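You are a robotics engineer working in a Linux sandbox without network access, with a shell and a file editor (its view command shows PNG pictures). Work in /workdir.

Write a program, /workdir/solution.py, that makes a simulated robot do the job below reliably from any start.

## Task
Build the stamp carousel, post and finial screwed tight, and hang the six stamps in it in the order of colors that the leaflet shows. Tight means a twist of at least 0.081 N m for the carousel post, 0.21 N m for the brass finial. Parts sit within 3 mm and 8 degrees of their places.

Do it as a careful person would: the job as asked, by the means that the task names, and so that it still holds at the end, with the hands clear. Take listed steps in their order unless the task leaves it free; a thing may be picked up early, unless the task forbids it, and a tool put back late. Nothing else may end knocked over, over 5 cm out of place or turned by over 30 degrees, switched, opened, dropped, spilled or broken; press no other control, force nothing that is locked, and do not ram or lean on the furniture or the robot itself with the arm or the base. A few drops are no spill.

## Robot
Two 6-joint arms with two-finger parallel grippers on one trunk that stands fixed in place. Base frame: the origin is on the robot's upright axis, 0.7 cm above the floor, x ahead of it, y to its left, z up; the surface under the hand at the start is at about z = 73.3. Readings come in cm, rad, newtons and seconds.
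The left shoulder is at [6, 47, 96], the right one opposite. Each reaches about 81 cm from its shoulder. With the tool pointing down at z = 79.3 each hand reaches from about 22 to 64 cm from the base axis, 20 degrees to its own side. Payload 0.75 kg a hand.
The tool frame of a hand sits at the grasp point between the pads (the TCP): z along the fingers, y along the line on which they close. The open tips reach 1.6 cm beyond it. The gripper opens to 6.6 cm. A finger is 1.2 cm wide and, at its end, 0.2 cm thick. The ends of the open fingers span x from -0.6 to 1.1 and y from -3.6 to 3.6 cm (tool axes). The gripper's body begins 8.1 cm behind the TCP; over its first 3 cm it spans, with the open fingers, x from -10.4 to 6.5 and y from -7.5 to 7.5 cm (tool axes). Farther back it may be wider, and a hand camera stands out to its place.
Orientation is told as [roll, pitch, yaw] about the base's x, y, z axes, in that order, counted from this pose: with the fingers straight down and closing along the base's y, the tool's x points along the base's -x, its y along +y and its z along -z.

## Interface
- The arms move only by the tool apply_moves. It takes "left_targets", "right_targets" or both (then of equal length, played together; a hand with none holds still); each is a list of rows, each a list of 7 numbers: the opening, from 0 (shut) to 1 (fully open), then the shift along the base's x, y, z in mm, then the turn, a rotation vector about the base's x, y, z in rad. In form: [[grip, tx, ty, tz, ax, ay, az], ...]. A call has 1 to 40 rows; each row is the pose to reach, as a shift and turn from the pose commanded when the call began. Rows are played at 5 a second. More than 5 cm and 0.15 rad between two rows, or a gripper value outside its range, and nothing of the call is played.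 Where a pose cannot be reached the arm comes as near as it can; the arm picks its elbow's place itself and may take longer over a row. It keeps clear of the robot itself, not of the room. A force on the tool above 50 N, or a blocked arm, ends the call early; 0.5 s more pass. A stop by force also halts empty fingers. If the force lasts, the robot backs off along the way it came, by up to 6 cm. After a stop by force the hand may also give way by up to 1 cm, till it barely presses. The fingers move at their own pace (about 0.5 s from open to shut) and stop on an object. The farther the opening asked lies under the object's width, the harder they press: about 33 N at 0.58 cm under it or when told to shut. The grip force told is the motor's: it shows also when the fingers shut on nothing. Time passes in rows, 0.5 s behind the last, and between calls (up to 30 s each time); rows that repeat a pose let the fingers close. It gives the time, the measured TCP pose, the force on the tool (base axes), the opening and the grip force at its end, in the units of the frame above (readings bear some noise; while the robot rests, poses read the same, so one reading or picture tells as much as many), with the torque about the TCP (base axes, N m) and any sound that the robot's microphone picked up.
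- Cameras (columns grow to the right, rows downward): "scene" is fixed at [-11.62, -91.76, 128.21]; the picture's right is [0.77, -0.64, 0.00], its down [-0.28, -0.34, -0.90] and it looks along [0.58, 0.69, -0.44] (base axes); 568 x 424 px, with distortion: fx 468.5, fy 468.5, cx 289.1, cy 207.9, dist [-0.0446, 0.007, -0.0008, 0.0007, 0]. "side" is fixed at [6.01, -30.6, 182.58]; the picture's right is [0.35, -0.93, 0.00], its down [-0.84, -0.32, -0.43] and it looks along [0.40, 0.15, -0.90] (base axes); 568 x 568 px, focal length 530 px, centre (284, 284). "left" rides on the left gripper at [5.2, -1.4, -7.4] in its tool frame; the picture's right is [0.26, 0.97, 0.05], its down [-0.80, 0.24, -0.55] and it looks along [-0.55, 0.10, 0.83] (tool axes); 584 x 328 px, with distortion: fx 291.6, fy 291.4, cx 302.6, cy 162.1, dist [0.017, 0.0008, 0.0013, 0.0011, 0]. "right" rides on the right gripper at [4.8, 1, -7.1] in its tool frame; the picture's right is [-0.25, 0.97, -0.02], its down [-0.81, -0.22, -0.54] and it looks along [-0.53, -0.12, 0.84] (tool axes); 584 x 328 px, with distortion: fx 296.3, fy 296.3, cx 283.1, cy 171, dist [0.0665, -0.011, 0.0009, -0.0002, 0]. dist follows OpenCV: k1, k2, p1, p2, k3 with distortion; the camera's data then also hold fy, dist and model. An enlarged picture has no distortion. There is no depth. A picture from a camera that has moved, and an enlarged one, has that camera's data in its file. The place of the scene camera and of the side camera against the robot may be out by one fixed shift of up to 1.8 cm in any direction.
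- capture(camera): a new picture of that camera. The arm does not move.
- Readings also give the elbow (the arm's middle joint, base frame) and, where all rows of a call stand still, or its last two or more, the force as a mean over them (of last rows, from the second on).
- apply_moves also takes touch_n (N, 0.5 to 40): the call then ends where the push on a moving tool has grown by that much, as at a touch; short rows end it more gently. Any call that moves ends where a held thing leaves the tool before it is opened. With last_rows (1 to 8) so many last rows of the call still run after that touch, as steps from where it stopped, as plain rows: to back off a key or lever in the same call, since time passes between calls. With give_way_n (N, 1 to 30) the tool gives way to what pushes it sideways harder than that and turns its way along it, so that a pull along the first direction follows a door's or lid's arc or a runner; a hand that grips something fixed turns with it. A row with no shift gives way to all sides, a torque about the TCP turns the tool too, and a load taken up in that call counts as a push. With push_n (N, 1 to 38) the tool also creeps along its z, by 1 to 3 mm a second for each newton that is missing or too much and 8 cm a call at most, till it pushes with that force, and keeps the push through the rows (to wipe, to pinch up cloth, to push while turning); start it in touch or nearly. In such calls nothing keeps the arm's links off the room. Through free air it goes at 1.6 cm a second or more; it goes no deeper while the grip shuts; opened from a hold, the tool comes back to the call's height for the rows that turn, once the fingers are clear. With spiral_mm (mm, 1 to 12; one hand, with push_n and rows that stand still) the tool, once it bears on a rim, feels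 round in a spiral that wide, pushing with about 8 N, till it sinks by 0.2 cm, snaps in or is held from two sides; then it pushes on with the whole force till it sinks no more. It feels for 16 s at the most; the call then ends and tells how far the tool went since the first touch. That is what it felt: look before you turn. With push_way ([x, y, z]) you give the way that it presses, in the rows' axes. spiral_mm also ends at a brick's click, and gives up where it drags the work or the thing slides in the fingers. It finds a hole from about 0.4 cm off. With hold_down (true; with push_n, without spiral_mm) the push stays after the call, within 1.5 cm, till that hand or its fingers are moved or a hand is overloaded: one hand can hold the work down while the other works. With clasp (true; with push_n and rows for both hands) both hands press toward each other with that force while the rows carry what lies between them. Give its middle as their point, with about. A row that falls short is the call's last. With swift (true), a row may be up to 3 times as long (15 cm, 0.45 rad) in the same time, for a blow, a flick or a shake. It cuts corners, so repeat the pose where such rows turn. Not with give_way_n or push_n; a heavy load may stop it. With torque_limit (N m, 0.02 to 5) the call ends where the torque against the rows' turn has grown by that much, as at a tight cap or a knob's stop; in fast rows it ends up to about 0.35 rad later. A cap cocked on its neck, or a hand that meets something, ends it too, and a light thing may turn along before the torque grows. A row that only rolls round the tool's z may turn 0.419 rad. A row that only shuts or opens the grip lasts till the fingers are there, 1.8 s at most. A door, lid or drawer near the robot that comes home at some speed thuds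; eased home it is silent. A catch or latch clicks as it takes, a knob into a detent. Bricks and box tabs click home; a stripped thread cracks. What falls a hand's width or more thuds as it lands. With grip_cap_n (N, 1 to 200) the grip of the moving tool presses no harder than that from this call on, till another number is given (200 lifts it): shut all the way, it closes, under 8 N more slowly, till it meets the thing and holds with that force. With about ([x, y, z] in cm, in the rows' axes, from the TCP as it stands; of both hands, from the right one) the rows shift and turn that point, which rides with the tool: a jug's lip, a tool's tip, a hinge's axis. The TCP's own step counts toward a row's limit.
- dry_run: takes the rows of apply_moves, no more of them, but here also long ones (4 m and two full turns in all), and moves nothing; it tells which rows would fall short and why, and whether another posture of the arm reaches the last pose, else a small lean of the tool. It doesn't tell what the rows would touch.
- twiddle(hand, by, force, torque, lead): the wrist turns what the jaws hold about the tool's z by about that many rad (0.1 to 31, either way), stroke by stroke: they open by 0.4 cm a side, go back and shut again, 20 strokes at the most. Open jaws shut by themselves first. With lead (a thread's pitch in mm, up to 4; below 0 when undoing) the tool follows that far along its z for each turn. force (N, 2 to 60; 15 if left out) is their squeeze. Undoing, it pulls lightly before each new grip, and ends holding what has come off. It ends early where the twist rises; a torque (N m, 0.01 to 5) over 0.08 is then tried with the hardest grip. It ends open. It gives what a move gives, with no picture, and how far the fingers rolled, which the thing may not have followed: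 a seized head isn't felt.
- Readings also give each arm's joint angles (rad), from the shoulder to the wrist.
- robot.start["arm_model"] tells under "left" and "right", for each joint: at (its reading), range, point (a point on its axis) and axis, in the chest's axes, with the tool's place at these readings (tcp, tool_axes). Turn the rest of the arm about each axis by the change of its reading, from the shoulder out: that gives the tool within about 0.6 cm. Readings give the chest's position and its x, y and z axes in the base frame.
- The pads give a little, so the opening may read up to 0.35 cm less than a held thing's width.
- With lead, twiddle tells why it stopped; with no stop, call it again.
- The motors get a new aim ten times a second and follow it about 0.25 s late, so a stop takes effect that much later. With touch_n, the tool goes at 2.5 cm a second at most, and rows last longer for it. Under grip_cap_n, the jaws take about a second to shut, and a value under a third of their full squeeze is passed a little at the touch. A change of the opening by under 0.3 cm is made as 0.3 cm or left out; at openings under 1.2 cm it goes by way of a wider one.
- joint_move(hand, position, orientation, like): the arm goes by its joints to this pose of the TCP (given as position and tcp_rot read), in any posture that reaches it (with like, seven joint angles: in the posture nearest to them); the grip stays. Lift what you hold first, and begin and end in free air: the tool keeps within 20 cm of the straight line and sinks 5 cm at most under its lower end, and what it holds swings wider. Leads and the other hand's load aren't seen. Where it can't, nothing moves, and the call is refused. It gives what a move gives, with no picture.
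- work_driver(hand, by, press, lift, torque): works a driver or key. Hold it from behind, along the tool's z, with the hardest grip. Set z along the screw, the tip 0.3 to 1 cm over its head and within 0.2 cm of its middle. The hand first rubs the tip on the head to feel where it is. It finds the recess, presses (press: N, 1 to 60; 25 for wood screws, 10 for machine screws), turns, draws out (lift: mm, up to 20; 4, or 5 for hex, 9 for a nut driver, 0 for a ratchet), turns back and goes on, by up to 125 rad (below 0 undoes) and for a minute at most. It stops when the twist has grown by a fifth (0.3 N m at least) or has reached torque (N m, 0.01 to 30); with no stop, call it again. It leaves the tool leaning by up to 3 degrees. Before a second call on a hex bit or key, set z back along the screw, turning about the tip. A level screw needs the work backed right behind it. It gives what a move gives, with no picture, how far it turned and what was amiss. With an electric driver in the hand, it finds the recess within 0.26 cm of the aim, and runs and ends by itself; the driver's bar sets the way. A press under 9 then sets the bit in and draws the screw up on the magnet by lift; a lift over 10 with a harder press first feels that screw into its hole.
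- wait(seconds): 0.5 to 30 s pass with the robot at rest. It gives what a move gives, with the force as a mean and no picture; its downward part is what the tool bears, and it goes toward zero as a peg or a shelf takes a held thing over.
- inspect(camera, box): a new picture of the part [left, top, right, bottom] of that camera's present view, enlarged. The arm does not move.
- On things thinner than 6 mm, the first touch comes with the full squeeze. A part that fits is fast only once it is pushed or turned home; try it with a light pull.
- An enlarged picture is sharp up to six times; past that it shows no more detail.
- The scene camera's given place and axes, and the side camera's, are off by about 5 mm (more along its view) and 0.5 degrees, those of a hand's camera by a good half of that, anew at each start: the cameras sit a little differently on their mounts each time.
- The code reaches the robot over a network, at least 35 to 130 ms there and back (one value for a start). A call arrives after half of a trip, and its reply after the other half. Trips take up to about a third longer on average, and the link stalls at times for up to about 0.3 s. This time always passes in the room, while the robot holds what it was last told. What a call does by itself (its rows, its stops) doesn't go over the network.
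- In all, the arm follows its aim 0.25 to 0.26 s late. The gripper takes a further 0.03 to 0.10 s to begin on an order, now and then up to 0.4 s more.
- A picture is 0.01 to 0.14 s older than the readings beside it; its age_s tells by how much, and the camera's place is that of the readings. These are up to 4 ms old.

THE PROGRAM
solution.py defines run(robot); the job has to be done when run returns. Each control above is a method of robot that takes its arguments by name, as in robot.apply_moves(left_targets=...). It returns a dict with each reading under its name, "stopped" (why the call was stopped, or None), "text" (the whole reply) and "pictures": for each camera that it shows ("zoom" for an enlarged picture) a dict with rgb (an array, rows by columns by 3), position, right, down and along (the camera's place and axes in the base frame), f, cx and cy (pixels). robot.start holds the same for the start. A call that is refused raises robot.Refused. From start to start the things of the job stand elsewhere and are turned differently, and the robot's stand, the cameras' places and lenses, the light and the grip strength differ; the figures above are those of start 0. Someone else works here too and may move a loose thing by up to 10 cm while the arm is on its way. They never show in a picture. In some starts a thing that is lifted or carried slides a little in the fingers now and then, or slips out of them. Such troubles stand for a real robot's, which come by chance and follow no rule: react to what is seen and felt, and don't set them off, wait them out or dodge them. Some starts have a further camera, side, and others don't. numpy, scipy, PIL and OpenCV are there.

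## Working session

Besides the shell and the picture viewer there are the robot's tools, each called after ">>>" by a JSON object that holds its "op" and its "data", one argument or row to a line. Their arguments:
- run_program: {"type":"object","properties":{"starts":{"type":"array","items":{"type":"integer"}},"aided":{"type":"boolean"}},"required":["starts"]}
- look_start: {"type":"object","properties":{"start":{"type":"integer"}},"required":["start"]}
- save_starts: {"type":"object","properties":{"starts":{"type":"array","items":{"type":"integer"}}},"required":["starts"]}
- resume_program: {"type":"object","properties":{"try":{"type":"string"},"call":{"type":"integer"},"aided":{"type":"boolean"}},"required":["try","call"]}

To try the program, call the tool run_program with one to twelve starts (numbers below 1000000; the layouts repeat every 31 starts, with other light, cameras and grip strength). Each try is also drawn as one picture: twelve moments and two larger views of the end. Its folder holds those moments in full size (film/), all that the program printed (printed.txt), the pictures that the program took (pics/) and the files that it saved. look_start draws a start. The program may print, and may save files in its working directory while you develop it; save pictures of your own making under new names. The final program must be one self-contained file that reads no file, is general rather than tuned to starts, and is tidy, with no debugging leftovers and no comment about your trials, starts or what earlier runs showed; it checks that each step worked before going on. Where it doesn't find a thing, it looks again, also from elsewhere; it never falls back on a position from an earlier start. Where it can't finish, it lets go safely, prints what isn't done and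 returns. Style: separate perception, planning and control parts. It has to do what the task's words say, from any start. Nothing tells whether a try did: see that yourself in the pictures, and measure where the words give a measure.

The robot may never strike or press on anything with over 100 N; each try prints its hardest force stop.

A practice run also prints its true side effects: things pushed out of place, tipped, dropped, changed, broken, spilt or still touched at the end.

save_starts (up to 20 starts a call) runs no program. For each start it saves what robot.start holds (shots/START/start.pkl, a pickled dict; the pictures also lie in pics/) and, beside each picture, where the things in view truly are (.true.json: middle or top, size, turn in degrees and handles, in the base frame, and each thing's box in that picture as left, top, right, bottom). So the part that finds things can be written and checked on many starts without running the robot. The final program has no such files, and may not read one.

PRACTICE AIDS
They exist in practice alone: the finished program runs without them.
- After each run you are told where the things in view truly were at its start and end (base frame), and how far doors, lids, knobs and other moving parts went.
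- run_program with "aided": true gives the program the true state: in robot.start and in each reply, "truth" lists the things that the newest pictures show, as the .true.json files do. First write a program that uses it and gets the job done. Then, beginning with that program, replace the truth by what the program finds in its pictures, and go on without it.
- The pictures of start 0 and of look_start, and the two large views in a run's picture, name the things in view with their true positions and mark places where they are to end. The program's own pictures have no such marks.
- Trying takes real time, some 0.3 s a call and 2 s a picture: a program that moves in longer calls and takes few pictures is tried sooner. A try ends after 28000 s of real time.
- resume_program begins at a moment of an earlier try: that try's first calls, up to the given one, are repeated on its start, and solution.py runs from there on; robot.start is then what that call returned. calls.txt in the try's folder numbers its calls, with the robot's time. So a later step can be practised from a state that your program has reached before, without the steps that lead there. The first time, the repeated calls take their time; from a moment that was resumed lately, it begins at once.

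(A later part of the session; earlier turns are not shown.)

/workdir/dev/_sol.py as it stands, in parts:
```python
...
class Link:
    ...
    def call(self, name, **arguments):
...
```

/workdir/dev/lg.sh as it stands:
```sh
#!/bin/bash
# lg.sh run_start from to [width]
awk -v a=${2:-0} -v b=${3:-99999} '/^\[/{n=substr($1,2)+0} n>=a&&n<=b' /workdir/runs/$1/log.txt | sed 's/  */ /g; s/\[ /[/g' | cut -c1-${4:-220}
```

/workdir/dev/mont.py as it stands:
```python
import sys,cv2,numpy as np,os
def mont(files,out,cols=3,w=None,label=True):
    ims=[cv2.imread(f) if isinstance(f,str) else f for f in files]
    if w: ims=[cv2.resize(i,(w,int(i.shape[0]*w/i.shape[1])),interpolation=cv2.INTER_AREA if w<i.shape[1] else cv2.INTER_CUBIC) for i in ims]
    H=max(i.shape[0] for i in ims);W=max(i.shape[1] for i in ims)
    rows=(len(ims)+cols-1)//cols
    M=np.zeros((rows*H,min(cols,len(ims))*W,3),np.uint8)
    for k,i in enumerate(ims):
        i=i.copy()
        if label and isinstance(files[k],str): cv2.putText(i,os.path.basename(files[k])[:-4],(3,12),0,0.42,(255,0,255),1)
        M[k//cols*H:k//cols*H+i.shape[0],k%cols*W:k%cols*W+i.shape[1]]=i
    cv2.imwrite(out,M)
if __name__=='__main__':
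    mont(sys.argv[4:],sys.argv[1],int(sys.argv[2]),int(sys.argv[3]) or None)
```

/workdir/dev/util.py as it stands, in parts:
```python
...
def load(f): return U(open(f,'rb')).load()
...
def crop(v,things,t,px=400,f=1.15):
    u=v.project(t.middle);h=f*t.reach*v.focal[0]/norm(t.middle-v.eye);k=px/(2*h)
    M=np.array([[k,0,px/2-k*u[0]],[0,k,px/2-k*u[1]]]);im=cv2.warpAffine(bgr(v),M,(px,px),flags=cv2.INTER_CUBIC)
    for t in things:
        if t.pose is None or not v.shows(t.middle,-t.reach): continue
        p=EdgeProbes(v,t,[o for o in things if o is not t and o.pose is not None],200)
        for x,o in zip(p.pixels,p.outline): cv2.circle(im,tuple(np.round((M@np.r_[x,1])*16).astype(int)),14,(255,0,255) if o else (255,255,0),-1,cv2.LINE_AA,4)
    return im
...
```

```bash
cd /workdir/dev && cat src/35_scene.py src/40_plan.py src/42_viewpoints.py
```

```text
# ======================================================================================
# Perception: finding the parts on the table
# ======================================================================================

class Search:
    """Seeks shapes on the table by how well their outlines run along edges in several pictures."""

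    CORNER, STEP, TILE, TILES = np.array([10.0, -75.0]), 0.3, 32, (8, 14)

    def __init__(self, views, table, known):
        self.views, self.table, self.known = views, table, list(known)
        self.fields = [self._edge_field(view) for view in views]
        cells = np.moveaxis(np.indices(np.array(self.TILES) * self.TILE), 0, 2)
        self.grid = np.dstack([self.CORNER + self.STEP * cells, np.full(cells.shape[:2], table)])

    @staticmethod
    def _edge_field(view):
        """Each pixel's edge as a vector of twice its angle, of length 1 for a clear edge; and a weight."""
        image = view.softened(2.0)
        dx, dy = cv2.Sobel(image, -1, 1, 0, scale=1 / 8), cv2.Sobel(image, -1, 0, 1, scale=1 / 8)
        xx, xy, yy = (cv2.GaussianBlur(np.sum(product, axis=2), (0, 0), 0.8) for product in (dx * dx, dx * dy, dy * dy))
        power = xx + yy + 6.0 ** 2
        return np.dstack([yy - xx, -2 * xy, power]) / power[..., None]

    def _open_fields(self):
        """The edge fields without the fingers and the things that are known."""
        fields = []
        for view, field in zip(self.views, self.fields):
            pixels = np.dstack(np.meshgrid(*(np.arange(1.5, size, 4) for size in view.size)))
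            clear = in_sight(view, view.eye + 80 * view.rays(pixels.reshape(-1, 2)), self.known)
            clear = cv2.erode(clear.reshape(pixels.shape[:2]).astype(np.float32), np.ones((3, 3)))
            fields.append(field * cv2.resize(clear, tuple(view.size))[..., None])
        return fields

    def spots_like(self, template, count):
        """The points of the table where a thing, posed about the origin, best matches the pictures."""
        sums, fields = np.zeros(self.grid.shape[:2] + (2,), np.float32), self._open_fields()
        for i, j in np.ndindex(self.TILES):
            tile = np.s_[i * self.TILE:(i + 1) * self.TILE, j * self.TILE:(j + 1) * self.TILE]
            middle = self.grid[tile].mean(axis=(0, 1))
            thing, shifts = template.at(shifted(template.pose, middle)), (self.grid[tile] - middle).reshape(-1, 3)
            for view, field in zip(self.views, fields):
                if view.shows(thing.middle, -5) and norm(middle - view.eye) < 62:
                    points, along, outline = edge_points(view, thing, 30)
                    (x, y), values = along[outline].T, sample(field, view.project(points[outline, None] + shifts))
                    match = (x * x - y * y) @ values[..., 0] + 2 * x * y @ values[..., 1]
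                    sums[tile] += np.column_stack([match, values[..., 2].sum(axis=0)]).reshape(self.TILE, -1, 2) / len(x)
        scores = sums[..., 0] / (sums[..., 1] + 0.8)
        return [self.grid[i, j] for i, j in peaks(scores, 6, count) if scores[i, j] > 0.15]

    def flats(self, height):
        """The pictures laid on a level plane, and where on it they show anything."""
        return map(np.array, zip(*[laid_flat(view, self.grid + height * UP, self.known) for view in self.views]))

    def dark_spots(self, height, count):
        """The points of the table over which, at a height, there is something large, round and dark."""
        images, masks = self.flats(height)
        image = np.where(masks.any(axis=0)[..., None], masked_median(images, masks), np.float32(90))
        return [self.grid[i, j] for i, j in peaks(dark_rounds(image, 4.4 / self.STEP, 7.8 / self.STEP), 20, count)]

    def flat_ground(self, foot):
        """Points of the green table and of the wooden boards, and how far all round each the ground is flat."""
        images, masks = self.flats(0.0)
        logs = np.log(np.array([cv2.GaussianBlur(image, (0, 0), 1.0) for image in images]) + 5)
        greenness, warmth = logs[..., 1] - logs[..., 0], logs[..., 0] - logs[..., 2]
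        away = self.grid - foot.level(0)
        mostly_table = (abs(away[..., 0] - 14) < 22) & (abs(away[..., 1]) < 48)
        for camera in {id(view.errors) for view in self.views}:
            own = np.array([id(view.errors) == camera for view in self.views])
            if np.any(masks[own] & mostly_table):
                greenness[own] -= np.percentile(greenness[own][masks[own] & mostly_table], 75)
                warmth[own] -= np.percentile(warmth[own][masks[own] & mostly_table], 25)
        unseen = distance_transform_edt(~masks.any(axis=0), return_indices=True)
        spots, rooms = self.grid.copy(), np.zeros(self.grid.shape[:2])
        for height, looks in ((0.0, (abs(greenness) < 0.11) & (abs(warmth) < 0.16)), (BOARD_THICKNESS, warmth > 0.33)):
            ground = (np.sum(masks * np.where(looks, 1.0, -0.9), axis=0) > 0)[tuple(unseen[1])] & (unseen[0] < 10)
            ground[norm(away) < foot.shape.radius * foot.scale + 1.5] = height == 0
            ground = np.pad(cv2.medianBlur(ground.astype(np.uint8), 5), 1)
            room = cv2.distanceTransform(ground, cv2.DIST_L2, 5)[1:-1, 1:-1] * self.STEP
            spots[room > rooms, 2] = self.table + height
            rooms = np.maximum(rooms, room)
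        return spots[::4, ::4].reshape(-1, 3), rooms[::4, ::4].ravel()

    def best_fit(self, thing, spot, poses, spread):
        """The best fit of a thing that has one of some poses about a spot."""
        fits = [Fit(thing.at(shifted(pose, spot)), self.views, spread, self.known, count=70).solve((1.0,))
                for pose in poses]
        fits = [fit.solve((0.5, 0.15, 0.05)) for fit in sorted(fits, key=lambda fit: -fit.evidence)[:2]]
        return max(fits, key=lambda fit: fit.evidence)

    def accept(self, fits, count, least):
        """The things of the best fits that are good enough and do not overlap; they count as known from now on."""
        found = []
        for fit in sorted(fits, key=lambda fit: -fit.evidence):
            if len(found) < count and fit.evidence > least and not any(map(fit.thing.overlaps, self.known)):
                found.append(fit.thing)
                self.known.append(fit.thing)
        return found


def yawed(pose, count, period=2 * np.pi):
    return [upright(np.zeros(3), k * period / count) @ pose for k in range(count)]


def lying(scale, kind):
    """The pose of a thing that lies on its side over the origin."""
    height, radius, tilt = {"stamp": (KNOB_MIDDLE, 1.25, 1.52), "post": (6.0, 0.9, np.pi / 2),
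                            "finial": (0.9, 1.38, np.pi / 2)}[kind]
    pose = make_pose(axes=rotation([tilt, 0, 0]))
    return shifted(pose, scale * (radius * UP - height * pose[:3, 2]))


def knob_colour(stamp, views, others):
    points = stamp.points(box((-0.4, 0.4), (-0.4, 0.4), (KNOB_MIDDLE - 0.4, KNOB_MIDDLE + 0.4)))
    return np.median(np.vstack([sample(view.rgb, view.project(points))[in_sight(view, points, others)]
                                for view in views]), axis=0)


def freedom(level=0.0, height=0.0, tilt=0.0, yaw=0.0, size=0.0):
    """The spread of a fit."""
    return np.array([level, level, height, tilt, tilt, yaw, size])


def straightened(thing):
    return thing.at(turned(thing.pose, turn_onto(thing.pose[:3, 2], UP), thing.middle))


class Scene:
    """What is known of the table and of the things that are not in a hand. `mounted` things make up the carousel."""

    def __init__(self, leaflet):
        self.things, self.mounted = {"leaflet": leaflet}, ["foot"]
        self.table, self.scale = leaflet.skin[:, 2].min(), None
        self.spots = self.room = None

    def others(self, *names):
        return [thing for name, thing in self.things.items() if name not in names]

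    def obstacles(self, *without):
        return np.vstack([thing.skin for thing in self.others(*without)])

    def put(self, thing):
        """Notes a thing's pose; what is mounted moves as one."""
        if thing.name in self.mounted and thing.name in self.things:
            motion = thing.pose @ inverse(self.things[thing.name].pose)
            for name in self.mounted:
                self.things[name] = self.things[name].at(motion @ self.things[name].pose)
        self.things[thing.name] = thing
        return thing

    def measure(self, name, views, spread):
        """Fits a thing afresh near where it is thought to be."""
        fit = Fit(self.things[name], views, spread, self.others(name)).solve()
        if not fit.convincing:
            raise Trouble(f"{fit.thing} is not where it was seen")
        return self.put(fit.thing)

    def measure_carousel(self, views, level):
        if "disc" in self.mounted:
            return self.measure("disc", views, freedom(level, 0.5 * level, yaw=0.2 * level))
        return self.measure("foot", views, freedom(level, 0.3 * level))

    def seat(self, number):
        """The pose of a stamp that hangs in a seat of the disc, with its y axis outward. Seats count clockwise."""
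        disc = self.things["disc"]
        angle = -number * np.pi / 3
        return upright(disc.points(SEAT_RADIUS * heading(angle) + (PLATE_TOP - KNOB_UNDERSIDE) * UP),
                       azimuth(disc.pose[:3, 0]) + angle - np.pi / 2)

    def survey(self, views, held=()):
        """Finds the carousel and all loose things anew. Returns the names of those that the pictures don't show."""
        loose = [name for name in PARTS + COLOURS if name not in [*self.mounted, *held]]
        self.things = {thing.name: thing for thing in self.others(*loose)}
        if not self._find_carousel(Search(views, self.table, [self.things["leaflet"]])):
            return ["foot"]
        search = Search(views, self.table, self.others())
        if "disc" in loose:
            self._find_disc(search)
        self._find_stamps(search, [name for name in loose if name in COLOURS])
        if "post" in loose:
            self._find_post(search)
        if "finial" in loose:
            self._find_finial(search)
        self.spots, self.room = search.flat_ground(self.things["foot"])
        return [name for name in loose if name not in self.things]

    def _find_carousel(self, search):
        if self.scale is None:
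            thing, poses, spread = Thing("foot"), [np.eye(4)], freedom(0.8, 0.6, size=0.05)
        else:
            thing = self.things["disc" if "disc" in self.mounted else "foot"]
            pose = make_pose((thing.pose[2, 3] - self.table) * UP, thing.pose)
            poses, spread = [turned(pose, yaw * UP) for yaw in (-0.3, 0, 0.3)], freedom(0.8, 0.2, yaw=0.1)
        spots = search.dark_spots(poses[0][2, 3] + 0.6, 3)
        for found in search.accept([search.best_fit(thing, spot, poses, spread) for spot in spots], 1, 0.58):
            self.scale = self.put(found).scale
            self.table = self.things["foot"].pose[2, 3]
            return True
        return False

    def _find_disc(self, search):
        poses, spread = yawed(make_pose(0.4 * UP), 4, np.pi / 3), freedom(0.8, 0.4, 0.04, 0.15)
        fits = [search.best_fit(Thing("disc", self.scale), spot, poses, spread) for spot in search.dark_spots(0.7, 3)]
        for disc in search.accept(fits, 1, 0.45):
            self.put(disc)

    def _find_stamps(self, search, colours):
        stamp, fits = Thing(COLOURS[0], self.scale), []
        for poses, spread in ((yawed(np.eye(4), 4, np.pi), freedom(0.3, 0.4, yaw=0.35)),
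                              (yawed(lying(self.scale, "stamp"), 12), freedom(0.4, 0.3, 0.03, 0.25))):
            knob = Thing("knob", self.scale, make_pose(stamp.at(poses[0]).level(KNOB_MIDDLE)
                                                       + (0.3 - KNOB_MIDDLE * self.scale) * UP))
            fits += [search.best_fit(stamp, spot + 0.3 * UP, poses, spread)
                     for spot in search.spots_like(knob, len(colours) + 2)]
        found = search.accept(fits, len(colours), 0.36)
        if found:
            seen = [knob_colour(own, search.views, [other for other in search.known if other is not own])
                    for own in found]
            for name, own in zip(name_colours(seen, colours), found):
                self.put(Thing(name, self.scale, own.pose))

    def _find_post(self, search):
        post = Thing("post", self.scale, make_pose(0.4 * UP))
        fits = [search.best_fit(post, spot, [post.pose], freedom(0.3, 0.4)) for spot in search.spots_like(post, 3)]
        for found in search.accept(fits, 1, 0.38):
            self.put(found)

    def _find_finial(self, search):
        finial = Thing("finial", self.scale, make_pose(0.4 * UP))
        fits = [search.best_fit(finial, spot, [finial.pose], freedom(0.3, 0.4, 0.25))
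                for spot in search.spots_like(finial, 3)]
        for found in search.accept(fits, 1, 0.42):
            self.put(found if lean(found.pose) > 0.25 else straightened(found))


# ======================================================================================
# Planning: free ways for an arm
# ======================================================================================

def hand_points(kinematics, posture, opening=FULL_OPENING):
    """Points all over a hand and its forearm, for the other arm to keep away from."""
    corners = np.vstack([hand_solid(opening).corners, HAND_CAMERA.corners]).reshape(-1, 4, 3)
    pairs = (corners[:, None] + corners[:, :, None]).reshape(-1, 3) / 2
    forearm = np.linspace(*kinematics.elbow_and_wrist(posture), 10)[:, None] + box(*[(-2, 2)] * 3)
    return np.vstack([place(kinematics.forward(posture), np.unique(pairs, axis=0)), forearm.reshape(-1, 3)])


class Planner:
    """Clearances and routes for one arm with its fingers at one opening; `load` is posed in the tool frame."""

    MARGIN = 2.5
    STAND_FRONT, STAND_TOP = 14.0, 86.0

    def __init__(self, kinematics, obstacles, floor, opening=FULL_OPENING, load=None):
        self.kinematics, self.obstacles, self.floor, self.load = kinematics, obstacles, floor, load
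        self.solids = (hand_solid(round(opening, 1)), HAND_CAMERA)
        self.corners = np.vstack([solid.corners for solid in self.solids] + ([load.skin] if load else []))

    def clearance(self, posture):
        pose = self.kinematics.forward(posture)
        corners = place(pose, self.corners)
        gaps = [6.0, (corners[:, 2] + (self.corners[:, 2] > 0)).min() - self.floor,
                np.maximum(corners[:, 0] - self.STAND_FRONT, corners[:, 2] - self.STAND_TOP).min()]
        if len(self.obstacles):
            elbow, wrist = self.kinematics.elbow_and_wrist(posture)
            shares = np.clip((self.obstacles - elbow) @ (wrist - elbow) / self.kinematics.forearm ** 2, 0, 1)
            gaps.append(norm(self.obstacles - elbow - shares[:, None] * (wrist - elbow)).min() - 4.0)
            near = place(inverse(pose), self.obstacles)
            near = near[((near > self.corners.min(axis=0) - 4) & (near < self.corners.max(axis=0) + 4)).all(axis=1)]
            if len(near):
                gaps += [solid.distance(near).min() for solid in self.solids]
                if self.load:
                    gaps.append(self.load.shape.solid.distance(self.load.own(near)).min())
        return min(gaps)

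    def allows(self, posture, margin):
        return self.kinematics.slack(posture) > 0 and self.clearance(posture) > margin

    def route(self, start, goal):
        """The shortest of some arched ways between two postures that is free; None if none is."""
        ends = [min(self.clearance(posture) - 0.15, self.MARGIN) for posture in (start, goal)]
        ways = [self._chain([start, *rise, *fall[::-1], goal])
                for rise in self._exits(start) for fall in self._exits(goal)]
        for way in sorted(ways, key=len):
            tools = self.kinematics.forward(way)[:, :3, 3]
            needed = np.minimum(ends[0] + 0.2 * norm(tools - tools[0]), ends[1] + 0.2 * norm(tools - tools[-1]))
            order = np.argsort(np.arange(len(way)) % 7, kind="stable")
            if all(self.clearance(way[k]) >= min(needed[k], self.MARGIN) for k in order):
                return way[1:]
        return None

    def _exits(self, posture):
        """Ways to leave a posture: directly, upward, backward, or drawn in toward the shoulder."""
        pose = self.kinematics.forward(posture)
        back, inward = -pose[:3, 2], unit((self.kinematics.shoulder - pose[:3, 3]) * [1, 1, 0])
        exits = [[]]
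        for shifts in ([4 * UP], [9 * UP], [15 * UP], [22 * UP], [8 * UP + 8 * inward], [7 * back, 7 * back + 12 * UP],
                       [6 * UP, 8 * UP + 16 * inward], [12 * UP, 18 * UP + 14 * inward]):
            postures = self.kinematics.solve(np.array([shifted(pose, shift) for shift in shifts]))
            if self.kinematics.slack(postures).min() > -0.05:
                exits.append(list(postures))
        return exits

    def _chain(self, postures):
        chain = [postures[0]]
        for a, b in zip(postures, postures[1:]):
            chain += list(np.linspace(a, b, 2 + int(norm((b - a) * [50, 50, 35, 20, 20, 10]) / 1.5))[1:])
        return np.array(chain)


# ======================================================================================
# Planning: where to look from
# ======================================================================================

def polar_posture(arm, inward, radius, tilt):
    """A posture high over the table, swung `inward` degrees toward the other arm."""
    yaw = -OUTWARD[arm.side] * np.radians(inward)
    return arm.kinematics.solve(make_pose(arm.kinematics.shoulder + radius * heading(yaw) + 8 * UP,
                                          tool_axes(yaw, tilt)))


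def rest_posture(arm):
    return polar_posture(arm, -5, 26, 0.1)


def survey_postures(arm, attempt):
    """Postures from which the camera sees the arm's side of the table; other ones for each attempt."""
    swing, pull = ((0, 0), (11, -4), (-9, -7))[attempt % 3]
    return ([polar_posture(arm, inward + swing, 30 - pull, -0.2) for inward in (-2, 26, 54)]
            + [polar_posture(arm, inward + swing, 46 + pull, -0.25) for inward in (60, 40, 20, 0)])


def leaflet_postures(arm, spot, count, attempt=0):
    """Postures, as unlike each other as can be, from which the camera looks at a spot; in a short order."""
    dice = np.random.default_rng(attempt)
    eyes = dice.uniform([22, -8, 100], [44, 35, 120], (2000, 3)) * [1, OUTWARD[arm.side], 1]
    along = unit(spot + dice.uniform(-4, 4, eyes.shape) - eyes)
    right = unit(np.cross(UP, along))
    cameras = np.tile(np.eye(4), (len(eyes), 1, 1))
    cameras[:, :3, 3] = eyes
    cameras[:, :3, :3] = (np.dstack([right, np.cross(along, right), along])
                          @ axis_turns(2, dice.uniform(-1.6, 1.6, len(eyes))) @ rotation([-0.12, 0, 0]))
    tools = cameras @ inverse(arm.mount)
    postures = arm.kinematics.solve(tools)
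    lowest = (tools[:, 2, :3] @ hand_solid(FULL_OPENING).corners.T).min(axis=1) + tools[:, 2, 3]
    postures = postures[(arm.kinematics.slack(postures) > 0.05) & (postures[:, 4] > 0.3)
                        & (lowest > arm.kinematics.shoulder[2]) & (tools[:, 0, 3] < min(spot[0] - 14, 50))]
    chosen = [rest_posture(arm)]
    for _ in range(count):
        gaps = norm((postures[:, None] - np.array(chosen)) * [2, 1, 1, 1, 1, 1]).min(axis=1)
        chosen.append(postures[gaps.argmax()])
    for k in range(1, count):
        chosen[k:] = sorted(chosen[k:], key=lambda posture, last=chosen[k - 1]: norm(posture - last))
    return chosen[1:]
```

```bash
cd /workdir/dev && cat src/44_transfers.py h_log.py h2.py; ./lg.sh 021_start4 317 9999 200 | tail -40
```

```text
# ======================================================================================
# Planning: grasps, places to put things down, and the carousel's site
# ======================================================================================

Grip = collections.namedtuple("Grip", "height depth width most_tilt")
GRIPS = {"foot": Grip(2.1, 0.4, 2.7, 45), "post": Grip(7.3, 0.5, 1.8, 135), "disc": Grip(1.2, 0.6, 2.6, 45),
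         "finial": Grip(0.95, 0.65, 2.76, 135), "stamp": Grip(KNOB_MIDDLE, 0.7, 2.5, 135)}
TIPS, PAD_MIDDLE, FINGER_ROOM, HOVER = 1.6, 0.38, 1.5, 6.0

Screw = collections.namedtuple("Screw", "first_tips tips off_axis turns grip_force tight")
SCREWS = {"post": Screw(8.5, 6.5, 0.0, 4.25, 22, 0.081), "finial": Screw(0.3, 0.3, 0.12, 5.4, 15, 0.21)}


def opening_for(thing):
    return GRIPS[thing.kind].width * thing.scale + FINGER_ROOM


def grasps_of(thing):
    """Tool poses in the thing's frame: the fingers close across its axis and are tilted against it by any angle."""
    grip, poses = GRIPS[thing.kind], []
    for tilt in np.radians(np.arange(-grip.most_tilt, grip.most_tilt + 1, 11.25)):
        height = grip.height * thing.scale + max(0, grip.depth * (np.cos(tilt) - 1) + 0.45 * abs(np.sin(tilt)))
        pad = [PAD_MIDDLE, 0, TIPS - grip.depth]
        if tilt == 0 and thing.kind in SCREWS:
            height, pad = SCREWS[thing.kind].first_tips * thing.scale, [SCREWS[thing.kind].off_axis, 0, TIPS]
        poses += yawed(make_pose(height * UP, tool_axes(0, tilt)) @ inverse(make_pose(pad)), 24)
    return np.array(poses)


def backed(pose, distance):
    """A tool pose drawn back along the fingers."""
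    return pose @ make_pose(-distance * UP)


def pointing_down(kinematics, point, roll):
    """The pose of the tool that points straight down at a point with the wrist rolled by this much."""
    posture = kinematics.solve(make_pose(point, tool_axes(0)))
    return kinematics.forward(np.r_[posture[:5], roll * kinematics.mirror])


def effort(kinematics, postures):
    """How awkward postures are; infinite where they are no good."""
    slack = kinematics.slack(postures)
    return np.where(slack > 0, 0.15 / (abs(slack) + 0.08) + 0.3 * postures[..., 3] ** 2 + 0.04 * postures[..., 5] ** 2,
                    np.inf)


class Berth:
    """A pose of a thing, and what it costs each arm to take it there or to bring it there with each grasp.

    The thing comes and goes by `shifts`. Costs are hopeful until they have been checked against the obstacles.
    """

    def __init__(self, transfer, pose, shifts, fee=0.0):
        self.transfer, self.pose = transfer, pose
        self.floor = min(transfer.thing.at(pose).skin[:, 2].min(), transfer.scene.table + 0.7)
        tools = pose @ transfer.grasps
        ways = np.array([tools, backed(tools, HOVER / 2), backed(tools, HOVER)]
                        + [make_pose(shift) @ tools for shift in shifts])
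        self.postures = np.array([arm.kinematics.solve(ways) for arm in transfer.arms])
        lowest = (tools[:, 2, :3] @ hand_solid(transfer.opening).corners.T).min(axis=1) + tools[:, 2, 3]
        self.costs = (np.array([effort(arm.kinematics, own).max(axis=0) for arm, own in zip(transfer.arms, self.postures)])
                      + np.where(lowest > self.floor + 0.1, fee + 1.5 * (1 + tools[:, 2, 2]), np.inf))
        self.checked = np.zeros(self.costs.shape, bool)

    def check(self, choice):
        """Adds the cost of a tight squeeze for one arm and grasp. Returns whether that had been done before."""
        if self.checked[choice]:
            return True
        transfer, (arm, grasp) = self.transfer, choice
        kinematics, gaps = transfer.arms[arm].kinematics, []
        for posture in self.postures[arm, :, grasp]:
            apart = norm(transfer.carousel - place(kinematics.forward(posture), TIPS * UP)) > 3.0
            obstacles = np.vstack([transfer.loose, transfer.carousel[apart]])
            gaps.append(Planner(kinematics, obstacles, self.floor, transfer.opening).clearance(posture))
            if gaps[-1] < 0.3:
                break
        self.costs[choice] += 2 * max(0, 1.4 - min(gaps)) ** 2 if min(gaps) >= 0.3 else np.inf
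        self.checked[choice] = True
        return False


Hop = collections.namedtuple("Hop", "cost name side grasp goal final")
NO_HOP = Hop(np.inf, None, None, None, None, False)


class Transfer:
    """Plans how a thing gets to a goal: with which arm and grasp, and whether it is put down for a new grip."""

    LIFT = [5 * UP]
    REGRASP_FEE = 2.0

    def __init__(self, scene, arms, thing, grasps=None, ignored=()):
        self.scene, self.arms, self.thing = scene, arms, thing
        self.grasps = grasps_of(thing) if grasps is None else grasps
        self.opening = round(opening_for(thing), 1)
        self.loose = scene.obstacles(thing.name, *scene.mounted, *ignored)
        self.carousel = np.vstack([np.zeros((0, 3))]
                                  + [scene.things[name].skin for name in scene.mounted if name != thing.name])

    def first_hop(self, poses, shifts):
        """The first hop of the cheapest way to one of these poses; it may be one that takes another thing aside."""
        hop = self._cheapest(poses, shifts)
        neighbours = sorted(self.scene.others(self.thing.name, "leaflet", *self.scene.mounted),
                            key=lambda other: norm(other.middle - self.thing.middle))[:3]
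        for blockers in [*itertools.combinations(neighbours, 1), *itertools.combinations(neighbours, 2)]:
            if hop.cost < np.inf:
                break
            freed = Transfer(self.scene, self.arms, self.thing, ignored=[other.name for other in blockers])
            wanted = freed._cheapest(poses, shifts)
            if wanted.cost < np.inf:
                aside = Transfer(self.scene, self.arms, blockers[0])
                hand = place(self.thing.pose @ wanted.grasp, hand_solid(self.opening).corners)
                hop = aside._direct([Berth(aside, blockers[0].pose, self.LIFT)], aside._parks(aside._rest(), hand))
        if hop.cost == np.inf:
            raise Trouble(f"there is no way to take {self.thing} to its place")
        return hop

    def parking_pose(self):
        """Where to put down the thing that is in the hand."""
        hop = self._direct([], self._parks(self._rest()))
        if hop.cost == np.inf:
            raise Trouble(f"there is no place to put {self.thing} down")
        return hop.goal

    def _rest(self):
        return lying(self.thing.scale, self.thing.kind) if lean(self.thing.pose) > 1 else np.eye(4)

    def _cheapest(self, poses, shifts):
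        straight = (self.grasps[:, 2, 2] < -0.999) | (self.thing.kind not in SCREWS)
        goals = [Berth(self, pose, shifts, np.where(straight, 0, np.inf)) for pose in poses]
        start = Berth(self, self.thing.pose, self.LIFT)
        hop = self._direct([start], goals)
        if hop.cost > self.REGRASP_FEE + 2 and self.thing.kind != "foot":
            standing = self._parks(np.eye(4))
            hop = min(hop, self._by_way_of(start, standing, goals), key=lambda own: own.cost)
            if hop.cost == np.inf and lean(self.thing.pose) > 1:
                hop = min(self._direct([start], standing), self._by_way_of(start, self._parks(self._rest()), standing),
                          key=lambda own: own.cost)
        return hop._replace(final=any(hop.goal is pose for pose in poses))

    def _parks(self, rest, shunned=np.zeros((0, 3))):
        """Berths on flat ground, well away from everything else."""
        scene, radius = self.scene, norm(self.thing.at(rest).skin[:, :2]).max()
        spots, rooms = scene.spots[scene.room > radius + 1.5], scene.room[scene.room > radius + 1.5]
        gaps = cKDTree(np.vstack([self.loose, self.carousel, shunned])[:, :2]).query(spots[:, :2])[0] - radius
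        reaches = np.min([norm((spots - arm.kinematics.shoulder)[:, :2]) for arm in self.arms], axis=0)
        fees = (0.005 * (norm(spots - self.thing.middle) + norm(spots - scene.things["foot"].middle))
                + 0.1 * np.maximum(0, 7 - gaps) + 0.1 * np.maximum(0, 7 - rooms)
                + 0.02 * np.maximum(0, abs(reaches - 42) - 8) + np.where(gaps < 2, np.inf, 0))
        parks = []
        while len(parks) < 100 and np.isfinite(fees).any():
            best = fees.argmin()
            parks += [Berth(self, shifted(pose, spots[best]), self.LIFT, fees[best]) for pose in yawed(rest, 8)]
            fees[norm(spots - spots[best]) < 7] = np.inf
        return parks

    def _hop(self, cost, choice, berth):
        return Hop(cost, self.thing.name, self.arms[choice[0]].side, self.grasps[choice[1]], berth.pose, False)

    def _direct(self, starts, goals):
        while goals:
            costs = np.array([goal.costs for goal in goals]) + sum(start.costs for start in starts)
            number, *choice = np.unravel_index(costs.argmin(), costs.shape)
            if costs.min() == np.inf:
                break
            if all(berth.check(tuple(choice)) for berth in [*starts, goals[number]]):
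                return self._hop(costs.min(), choice, goals[number])
        return NO_HOP

    def _by_way_of(self, start, parks, goals):
        while parks:
            middle, ends = np.array([park.costs for park in parks]), np.array([goal.costs for goal in goals])
            there, onward = middle + start.costs, middle + ends.min(axis=0)
            costs = there.min(axis=(1, 2)) + onward.min(axis=(1, 2)) + self.REGRASP_FEE
            best = costs.argmin()
            if costs[best] == np.inf:
                break
            first, second = (np.unravel_index(own[best].argmin(), start.costs.shape) for own in (there, onward))
            goal = min(goals, key=lambda berth, choice=second: berth.costs[choice])
            if start.check(first) and goal.check(second) and parks[best].check(first) and parks[best].check(second):
                return self._hop(costs[best], first, parks[best])
        return NO_HOP


def building_site(scene, arms):
    """Where the foot is to stand: one arm must reach it from straight above, and the stamps must get to it.

    The foot is slid there, so the way has to be over bare table.
    """
    foot, here = scene.things["foot"], scene.things["foot"].level(0)
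    radius = foot.shape.radius * foot.scale

    def nearest(point):
        return min((arm.kinematics for arm in arms), key=lambda own: norm(own.shoulder - point))

    builder = nearest(scene.things["post"].middle)
    hanger = nearest(np.mean([scene.things[name].middle for name in COLOURS], axis=0))
    bare = scene.room * (scene.spots[:, 2] < scene.table + BOARD_THICKNESS / 2)
    things, spots = cKDTree(scene.obstacles("foot")[:, :2]), cKDTree(scene.spots[:, :2])
    sites = np.vstack([here, scene.spots[bare > radius + 1.0]])
    tools = np.array([pointing_down(builder, site + (16.5 * foot.scale + HOVER + 0.5) * UP, 0.0) for site in sites])
    costs = (effort(builder, builder.solve(tools)) + 0.01 * norm(sites - here) + 0.8 * (norm(sites - here) > 0)
             + 0.025 * np.maximum(0, norm((sites - hanger.shoulder)[:, :2]) - 56) ** 2
             + 0.04 * np.maximum(0, radius + 8 - things.query(sites[:, :2])[0]) ** 2
             + 0.1 * np.maximum(0, radius + 5 - bare[spots.query(sites[:, :2])[1]]) ** 2)
    for site in sites[np.argsort(costs)[:np.isfinite(costs).sum()]]:
        way = np.linspace(here, site, 20)[:, :2]
        room = np.minimum(bare[spots.query(way)[1]] + 0.5, things.query(way)[0] - 0.5)
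        if room.min() >= min(radius + 0.5, room[0] - 0.3):
            return site
    raise Trouble("there is no free place for the carousel within reach")


def all_round(point):
    """Upright poses at a point, for a thing whose turn about its axis is free."""
    return [shifted(pose, point) for pose in yawed(np.eye(4), 12)]



# ---- development harness
import pickle,time,sys,os,traceback
cv2.setNumThreads(1)
np.set_printoptions(precision=2,suppress=True,linewidth=200)
_LOG=None;TRUTH={};VIEWS=[];CALLS=[];NCALL=[0]
def log(*a):
    global _LOG
    if _LOG is None: _LOG=open('log.txt','w')
    print('[%d]'%NCALL[0],*a,file=_LOG,flush=True)
_call=Link.call
_std=('_position','_tcp_rot','_ft_force','_mean force','_moment','_gripper_width','_finger_force','_joint angles','_elbow')
def _logged(self,name,**k):
    NCALL[0]+=1
    r=_call(self,name,**k)
    CALLS.append((NCALL[0],name,k,{a:b for a,b in r.items() if a not in('pictures','text')}))
    TRUTH.update({t['name']:t for t in r.get('truth',[])})
    x={a:b for a,b in r.items() if b is not None and not a.endswith(_std) and a not in('text','clock','truth','pictures','taken','chest position','chest axes') and 'allow a turn' not in a and 'stopped in' not in a and name!='inspect'}
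    if x: log('   reply',name,{a:b for a,b in k.items() if 'targets' not in a},x)
    return r
Link.call=_logged
_view0=Arm._view
def _v(self,p):
    v=_view0(self,p);v.number=NCALL[0];v.side=self.side;VIEWS.append(v);return v
Arm._view=_v
def state(a): return '%s p%s lean%s F%s M%s w%.2f g%.0f'%(a.side,a.pose[:3,3],np.degrees(a.pose[:2,2]),a.read('ft_force'),a.read('moment'),a.opening,a.read('finger_force'))
NAMES={'carousel foot':'foot','carousel post':'post','stamp holder disc':'disc','brass finial':'finial',**{c+' office stamp':c for c in COLOURS}}
LONG={v:k for k,v in NAMES.items()}
def tr(n): t=TRUTH.get(LONG[n]);return t and 'TRUE %s %s yaw %s tilt %s z %s'%(n,t['centre'],t['yaw'],t['tilt'],t['foot_top_z'])
def show(t): return '%s p%s lean%s yaw%.0f s%.3f'%(t.name,t.pose[:3,3],np.degrees(t.pose[:2,2]),np.degrees(azimuth(t.pose[:3,0])),t.scale)
def _mod(): sys.modules.setdefault(__name__,type(sys)(__name__)).__dict__.update(globals())
def dump(o,f): _mod();pickle.dump(o,open(f,'wb'))
def undump(f): _mod();return pickle.load(open(f,'rb'))
Link.__getstate__=lambda s:{'robot':None}
Thing.__getstate__=lambda s:(s.name,s.scale,s.pose)
Thing.__setstate__=lambda s,x:s.__init__(*x)

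def truthgap(t):
    x=TRUTH.get(LONG.get(t.name))
    return x and 'vsT %s Tyaw %d tilt %d'%(((t.middle-x['centre'])*10).round().astype(int),x['yaw'],x['tilt'])
def brief(*ns): return ' '.join('%s%s/%d/%d'%(n[:3],TRUTH[LONG[n]]['centre'],TRUTH[LONG[n]]['yaw'],TRUTH[LONG[n]]['tilt']) for n in ns if LONG[n] in TRUTH)
def hook(cls,name,after=None,before=None):
    f=getattr(cls,name)
    def g(*a,**k):
        b=before and before(*a,**k);r=f(*a,**k)
        if after: after(r,b,*a,**k)
        return r
    g.__name__=name;setattr(cls,name,g)
def _fit(r,b,f,*a):
    if f.count>100:
        log('   fit q%.2f s%.1f'%(f.quality,f.seen),show(f.thing),'d',((f.thing.middle-b)*10).round(1),truthgap(f.thing));f.views[-1].__dict__.setdefault('fits',[]).append(f.thing.at(f.thing.pose.copy()))
hook(Fit,'solve',_fit,lambda f,*a:f.thing.middle)
hook(Calibration,'solve',lambda r,b,c:log('cal %.2f'%c.misfit,c.point,*[np.r_[np.degrees(e.values[:6]),e.values[6:9]*10].round(1) for e in c.errors]))
hook(Scene,'survey',lambda r,b,s,*a,**k:log('SURVEY missing',r,'table %.1f s %s'%(s.table,s.scale),*['\n      %s %s'%(show(t),truthgap(t)) for t in s.things.values()]))
hook(Search,'accept',lambda r,b,s,fits,*a:log('   accept',len(r),fits and fits[0].thing.kind,np.array(sorted([f.evidence for f in fits])[::-1][:9])))
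hook(Transfer,'first_hop',lambda h,b,*a:log('HOP',h.name,h.side,'tilt %d cost %.1f'%(180-np.degrees(lean(h.grasp)),h.cost),h.goal[:3,3],h.final))
hook(Hand,'go',lambda r,b,h,q:log('   go',h.arm.side,q,((h.arm.pose-h.arm.kinematics.forward(q))[:3,3]*10).round(1)))
hook(Hand,'move',lambda r,b,h,P,*a,**k:log('   move err',((h.arm.pose-P)[:3,3]*10).round(1),state(h.arm)))
hook(Hand,'look',lambda r,b,h,*a:h.load and log('   in hand',h.load.level(GRIPS[h.load.kind].height),np.degrees(h.load.pose[:3,2]).round(1),'w',h.arm.opening))
hook(Hand,'shut_on',lambda r,b,h,t,*a:log('   shut %.2f'%(h.arm.opening-GRIPS[t.kind].width*t.scale),state(h.arm)))
hook(Arm,'settle',lambda r,b,a,P,*x,**k:log('   settle',r,NCALL[0]-b,((a.pose-P)[:3,3]*10).round(1)),lambda *a,**k:NCALL[0])
hook(Arm,'bear',lambda r,b,a,F:log('   bear',F,'moved',((a.pose[:3,3]-b)*10).round(1),state(a)),lambda a,F:a.pose[:3,3])
TW=[]
hook(Arm,'twist',lambda r,b,a,n=1:(not TW or TW[-1][0]!=NCALL[0]) and TW.append((NCALL[0],'%d%s'%(r*100,'*'*(n>1)))))
def _tw(r,b,s,*a): log('   turn',r,'moved',((s.arm.pose[:3,3]-b)*10).round(1),' '.join(x[1] for x in TW),s.arm.read('ft_force'),brief('foot',s.name));TW.clear()
for _n in('_turn','_tighten'): hook(Screwing,_n,_tw,lambda s,*a:s.arm.pose[:3,3])
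def _sits(r,b,h,t):
    p=t.at(h._place_for(t));s=h.scene.seat(h.number);log('   SITS',r,((t.level(4.3)-p.level(4.3))@s[:3,:3]*10).round(1),np.degrees(rotation_vector(t.pose@inverse(p.pose))).round(1),brief('disc',t.name))
hook(Hanging,'sits_well',_sits)
def _ti(self,*a): Exception.__init__(self,*a);log('TROUBLE',*a)
Trouble.__init__=_ti
def _ck(job,step,*a):
    job.arms[0].link.call('wait',seconds=.5);log('STEP',job.steps[0][0],'cpu %d'%time.process_time());dump((job,TRUTH),'ck_%d.pkl'%NCALL[0])
hook(Job,'insist',None,_ck)
def run(robot):
    try:
        f=open('/workdir/dev/resume.txt').read().strip()
        if f:
            job,T=undump('/workdir/runs/'+f);TRUTH.update(T);l=job.arms[0].link;l.robot=robot;l.readings=robot.start;NCALL[0]=int(f[:-4].split('_')[-1])
        else: job=Job(robot)
        r=job.run();log('END',r);print('left:',r)
    except Exception: log(traceback.format_exc());print('ERR')
    dump(VIEWS,'views.pkl');dump(({a:b for a,b in robot.start.items() if a!='pictures'},CALLS),'calls.pkl')
[326] settle True 1 [0.2 -0.2 -0.8]
[327] bear 5 moved [-0.7 -0.8 -9.1] right p[33.36 -4.31 91.31] lean[0.02 -0.91] F[2.4 4.8 4.7] M[-0.22 0.07 -0.04] w2.49 g33
[328] move err [0.1 0.2 4.1] right p[33.36 -4.32 91.26] lean[0.58 0.15] F[8.4 13.2 -0.4] M[-0.27 0.05 -0.01] w2.49 g33
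[329] move err [0.1 0.7 3. ] right p[33.37 -4.28 89.75] lean[0.53 0.44] F[7.5 13. 13.4] M[-0.5 0.33 0.01] w2.49 g33
[330] bear 0 moved [-0.1 -0.3 0.1] right p[33.36 -4.31 89.76] lean[0.37 0.39] F[-5.1 -5.5 -5.8] M[-0.12 0. -0.01] w2.49 g34
[332] move err [0.3 -1. -0.9] right p[33.41 -4.39 92.78] lean[0.19 0.04] F[-1.3 -1.6 -8.8] M[0.24 -0.22 -0.03] w4.11 g0
[333] move err [0.7 0.2 2.1] right p[33.47 -4.37 95.99] lean[0.2 0.04] F[-3.1 -4.1 -8.7] M[0.23 -0.21 -0.03] w4.11 g0
[334] STEP screw the finial tight cpu 19
[334] HOP finial right tilt 0 cost 0.7 [33.15 -4.69 89.59] True
[336] go right [0.24 0.12 2.28 0. 0.74 -0.02] [0.9 1.1 -0.8]
[338] fit q0.75 s1.0 finial p[34.72 -40.08 75.01] lean[-0. -0.] yaw0 s0.994 d [-0. 0.2 0.6] vsT [-2 -2 -1] Tyaw -29 tilt 0
[339] move err [2.1 -0.7 2.3] right p[35.05 -40.12 80.14] lean[0.04 -0.08] F[3. 1.8 6.6] M[-0.06 0.29 -0.05] w4.11 g0
[340] move err [0.3 -0.4 0.3] right p[34.87 -40.09 76.94] lean[-0.13 -0.12] F[-0.9 -0.8 5.9] M[-0.05 0.26 -0.01] w4.11 g0
[342] fit q0.72 s2.0 finial p[34.7 -40.07 75.05] lean[-0. -0.] yaw0 s0.994 d [-0.3 0.1 0.4] vsT [-2 -2 -1] Tyaw -29 tilt 0
[342] settle True 0 [0.8 -0.5 -0.3]
[343] shut -0.10 right p[34.88 -40.09 76.91] lean[-0.13 -0.11] F[-2.7 -1.8 6.3] M[0.03 -0.1 0.01] w2.64 g33
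[344] move err [-3. -0.7 -1.8] right p[34.58 -40.16 81.73] lean[-0.26 -0.06] F[-1.8 0.3 -12. ] M[0.04 -0.3 0.05] w2.64 g33
[346] fit q0.93 s0.7 finial p[34.42 -40.24 79.86] lean[0.41 -0.18] yaw0 s0.994 d [0.4 -0.2 -0.5] vsT [-2 -1 0] Tyaw -29 tilt 0
[346] in hand [0.14 -0.02 0.96] [-0. -0.3 -57.3] w 2.64
[348] go right [1. 0.53 1.15 0. 1.46 -2.4 ] [-0.5 0.2 -1.3]
[350] fit q0.88 s0.7 finial p[33.06 -4.69 93.22] lean[4.37 2.06] yaw180 s0.994 d [0.3 0.2 -2.3] vsT [2 -1 -1] Tyaw 150 tilt 0
[350] in hand [0.17 -0.04 1.19] [4.5 -0.5 -57.1] w 2.64
[350] fit q0.79 s0.4 disc p[33.23 -4.64 87.34] lean[0. 0.] yaw97 s0.994 d [0.8 0.5 0.4] vsT [1 -1 -1] Tyaw 97 tilt 0
[350] TROUBLE the finial sits askew in the fingers
[350] TROUBLE held
[350] TROUBLE held
[350] TROUBLE held
[350] TROUBLE held
[350] TROUBLE 5 tries went wrong
[350] TROUBLE held
[350] Traceback (most recent call last):
 File "solution.py", line 2119, in run
 r=job.run();log('END',r);print('left:',r)
 File "solution.py", line 1924, in run
 self.clear_hands()
 ~~~~~~~~~~~~~~~~^^
 File "solution.py", line 1941, in clear_hands
 raise Trouble("held")
<run_path>.Trouble: held
```

```bash
cd /workdir/dev && cat vw.py util.py ed.py; export OMP_NUM_THREADS=1 OPENBLAS_NUM_THREADS=1; python3 vw.py 021_start4 342 346 350; ls ../runs/021_start4
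```

```text
from util import *
d=sorted(glob.glob('/workdir/runs/%s*'%sys.argv[1]),key=len)[0];V={v.number:v for v in load(d+'/views.pkl')}
ks=[int(x) for x in sys.argv[2:]] or list(V)[-6:]
ims=[]
for k in ks:
    im=draw(V[k],getattr(V[k],'fits',[]));cv2.putText(im,'%d %s'%(k,V[k].side),(4,16),0,.55,(255,0,255),2);ims.append(im)
mont(ims,'../view/a.png',3,560)
import sys,pickle,glob,os,types,time
src=''.join(open(f).read() for f in sorted(glob.glob('/workdir/dev/src/*.py')))
open('/workdir/dev/_sol.py','w').write(src) if (not os.path.exists('/workdir/dev/_sol.py') or open('/workdir/dev/_sol.py').read()!=src) else None
sys.path.insert(0,'/workdir/dev')
import _sol
from _sol import *
from mont import mont
np.set_printoptions(precision=2,suppress=True,linewidth=200)
class U(pickle.Unpickler):
    def find_class(s,m,n): return getattr(_sol,n) if m.startswith('<') else super().find_class(m,n)
def load(f): return U(open(f,'rb')).load()
def bgr(v): return cv2.cvtColor(v.rgb,cv2.COLOR_RGB2BGR)
def draw(v,things,im=None,k=1,col=(255,0,255)):
    im=cv2.resize(bgr(v),None,fx=k,fy=k,interpolation=cv2.INTER_CUBIC) if im is None else im
    for t in things:
        if t.pose is None or not v.shows(t.middle,-t.reach): continue
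        p=EdgeProbes(v,t,[o for o in things if o is not t and o.pose is not None],200)
        for u,o in zip(p.pixels,p.outline): cv2.circle(im,tuple(np.round(((u+.5)*k-.5)*16).astype(int)),10,col if o else (255,255,0),-1,cv2.LINE_AA,4)
    return im
def crop(v,things,t,px=400,f=1.15):
    u=v.project(t.middle);h=f*t.reach*v.focal[0]/norm(t.middle-v.eye);k=px/(2*h)
    M=np.array([[k,0,px/2-k*u[0]],[0,k,px/2-k*u[1]]]);im=cv2.warpAffine(bgr(v),M,(px,px),flags=cv2.INTER_CUBIC)
    for t in things:
        if t.pose is None or not v.shows(t.middle,-t.reach): continue
        p=EdgeProbes(v,t,[o for o in things if o is not t and o.pose is not None],200)
        for x,o in zip(p.pixels,p.outline): cv2.circle(im,tuple(np.round((M@np.r_[x,1])*16).astype(int)),14,(255,0,255) if o else (255,255,0),-1,cv2.LINE_AA,4)
    return im
NAMES={'carousel foot':'foot','carousel post':'post','stamp holder disc':'disc','brass finial':'finial',**{c+' office stamp':c for c in COLOURS}}
Thing.__setstate__=lambda s,x:s.__init__(*x)
STARTS=[0,2,5,9,11,13,14,18,21,23,26,29]
def data(n): return load('/workdir/runs/020_start%d/data.pkl'%n)
LONG={v:k for k,v in NAMES.items()}

def truthpose(T,n):
    t=T[LONG[n]];return np.array(t['centre'])
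View.carried=[]
def sub(p,*pairs):
    s=open(p).read()
    for a,b in pairs:
        assert a in s,(p,a);s=s.replace(a,b)
    open(p,'w').write(s)
def cut(p,a,b,new=''):
    s=open(p).read();i=s.index(a);j=s.index(b,i) if b else len(s);open(p,'w').write(s[:i]+new+s[j:])
calls.pkl
calls.txt
ck_112.pkl
ck_131.pkl
ck_307.pkl
ck_334.pkl
film
film.png
log.txt
pics
printed.txt
solution.py
views.pkl
```

View /workdir/dev/view/a.png

```text
The path /workdir/dev/view/a.png does not exist. Please provide a valid path.
```

```bash
cd /workdir/dev && cat > cr.py <<'E'
from util import *
# cr.py run call[:name] ... -> crops round the fits
d=sorted(glob.glob('/workdir/runs/%s*'%sys.argv[1]),key=len)[0];V={v.number:v for v in load(d+'/views.pkl')}
ims=[]
for a in sys.argv[2:]:
    k,*n=a.split(':');v=V[int(k)];F=getattr(v,'fits',[]);t=[f for f in F if not n or f.name==n[0]][-1 if n else 0]
    im=crop(v,F if len(n)<2 else [],t,480,1.3);cv2.putText(im,a,(4,16),0,.55,(255,0,255),2);ims.append(im)
mont(ims,'../view/a.png',3,480)
E
export OMP_NUM_THREADS=1 OPENBLAS_NUM_THREADS=1; python3 cr.py 021_start4 342 346 350
```

```text
(no output)
```

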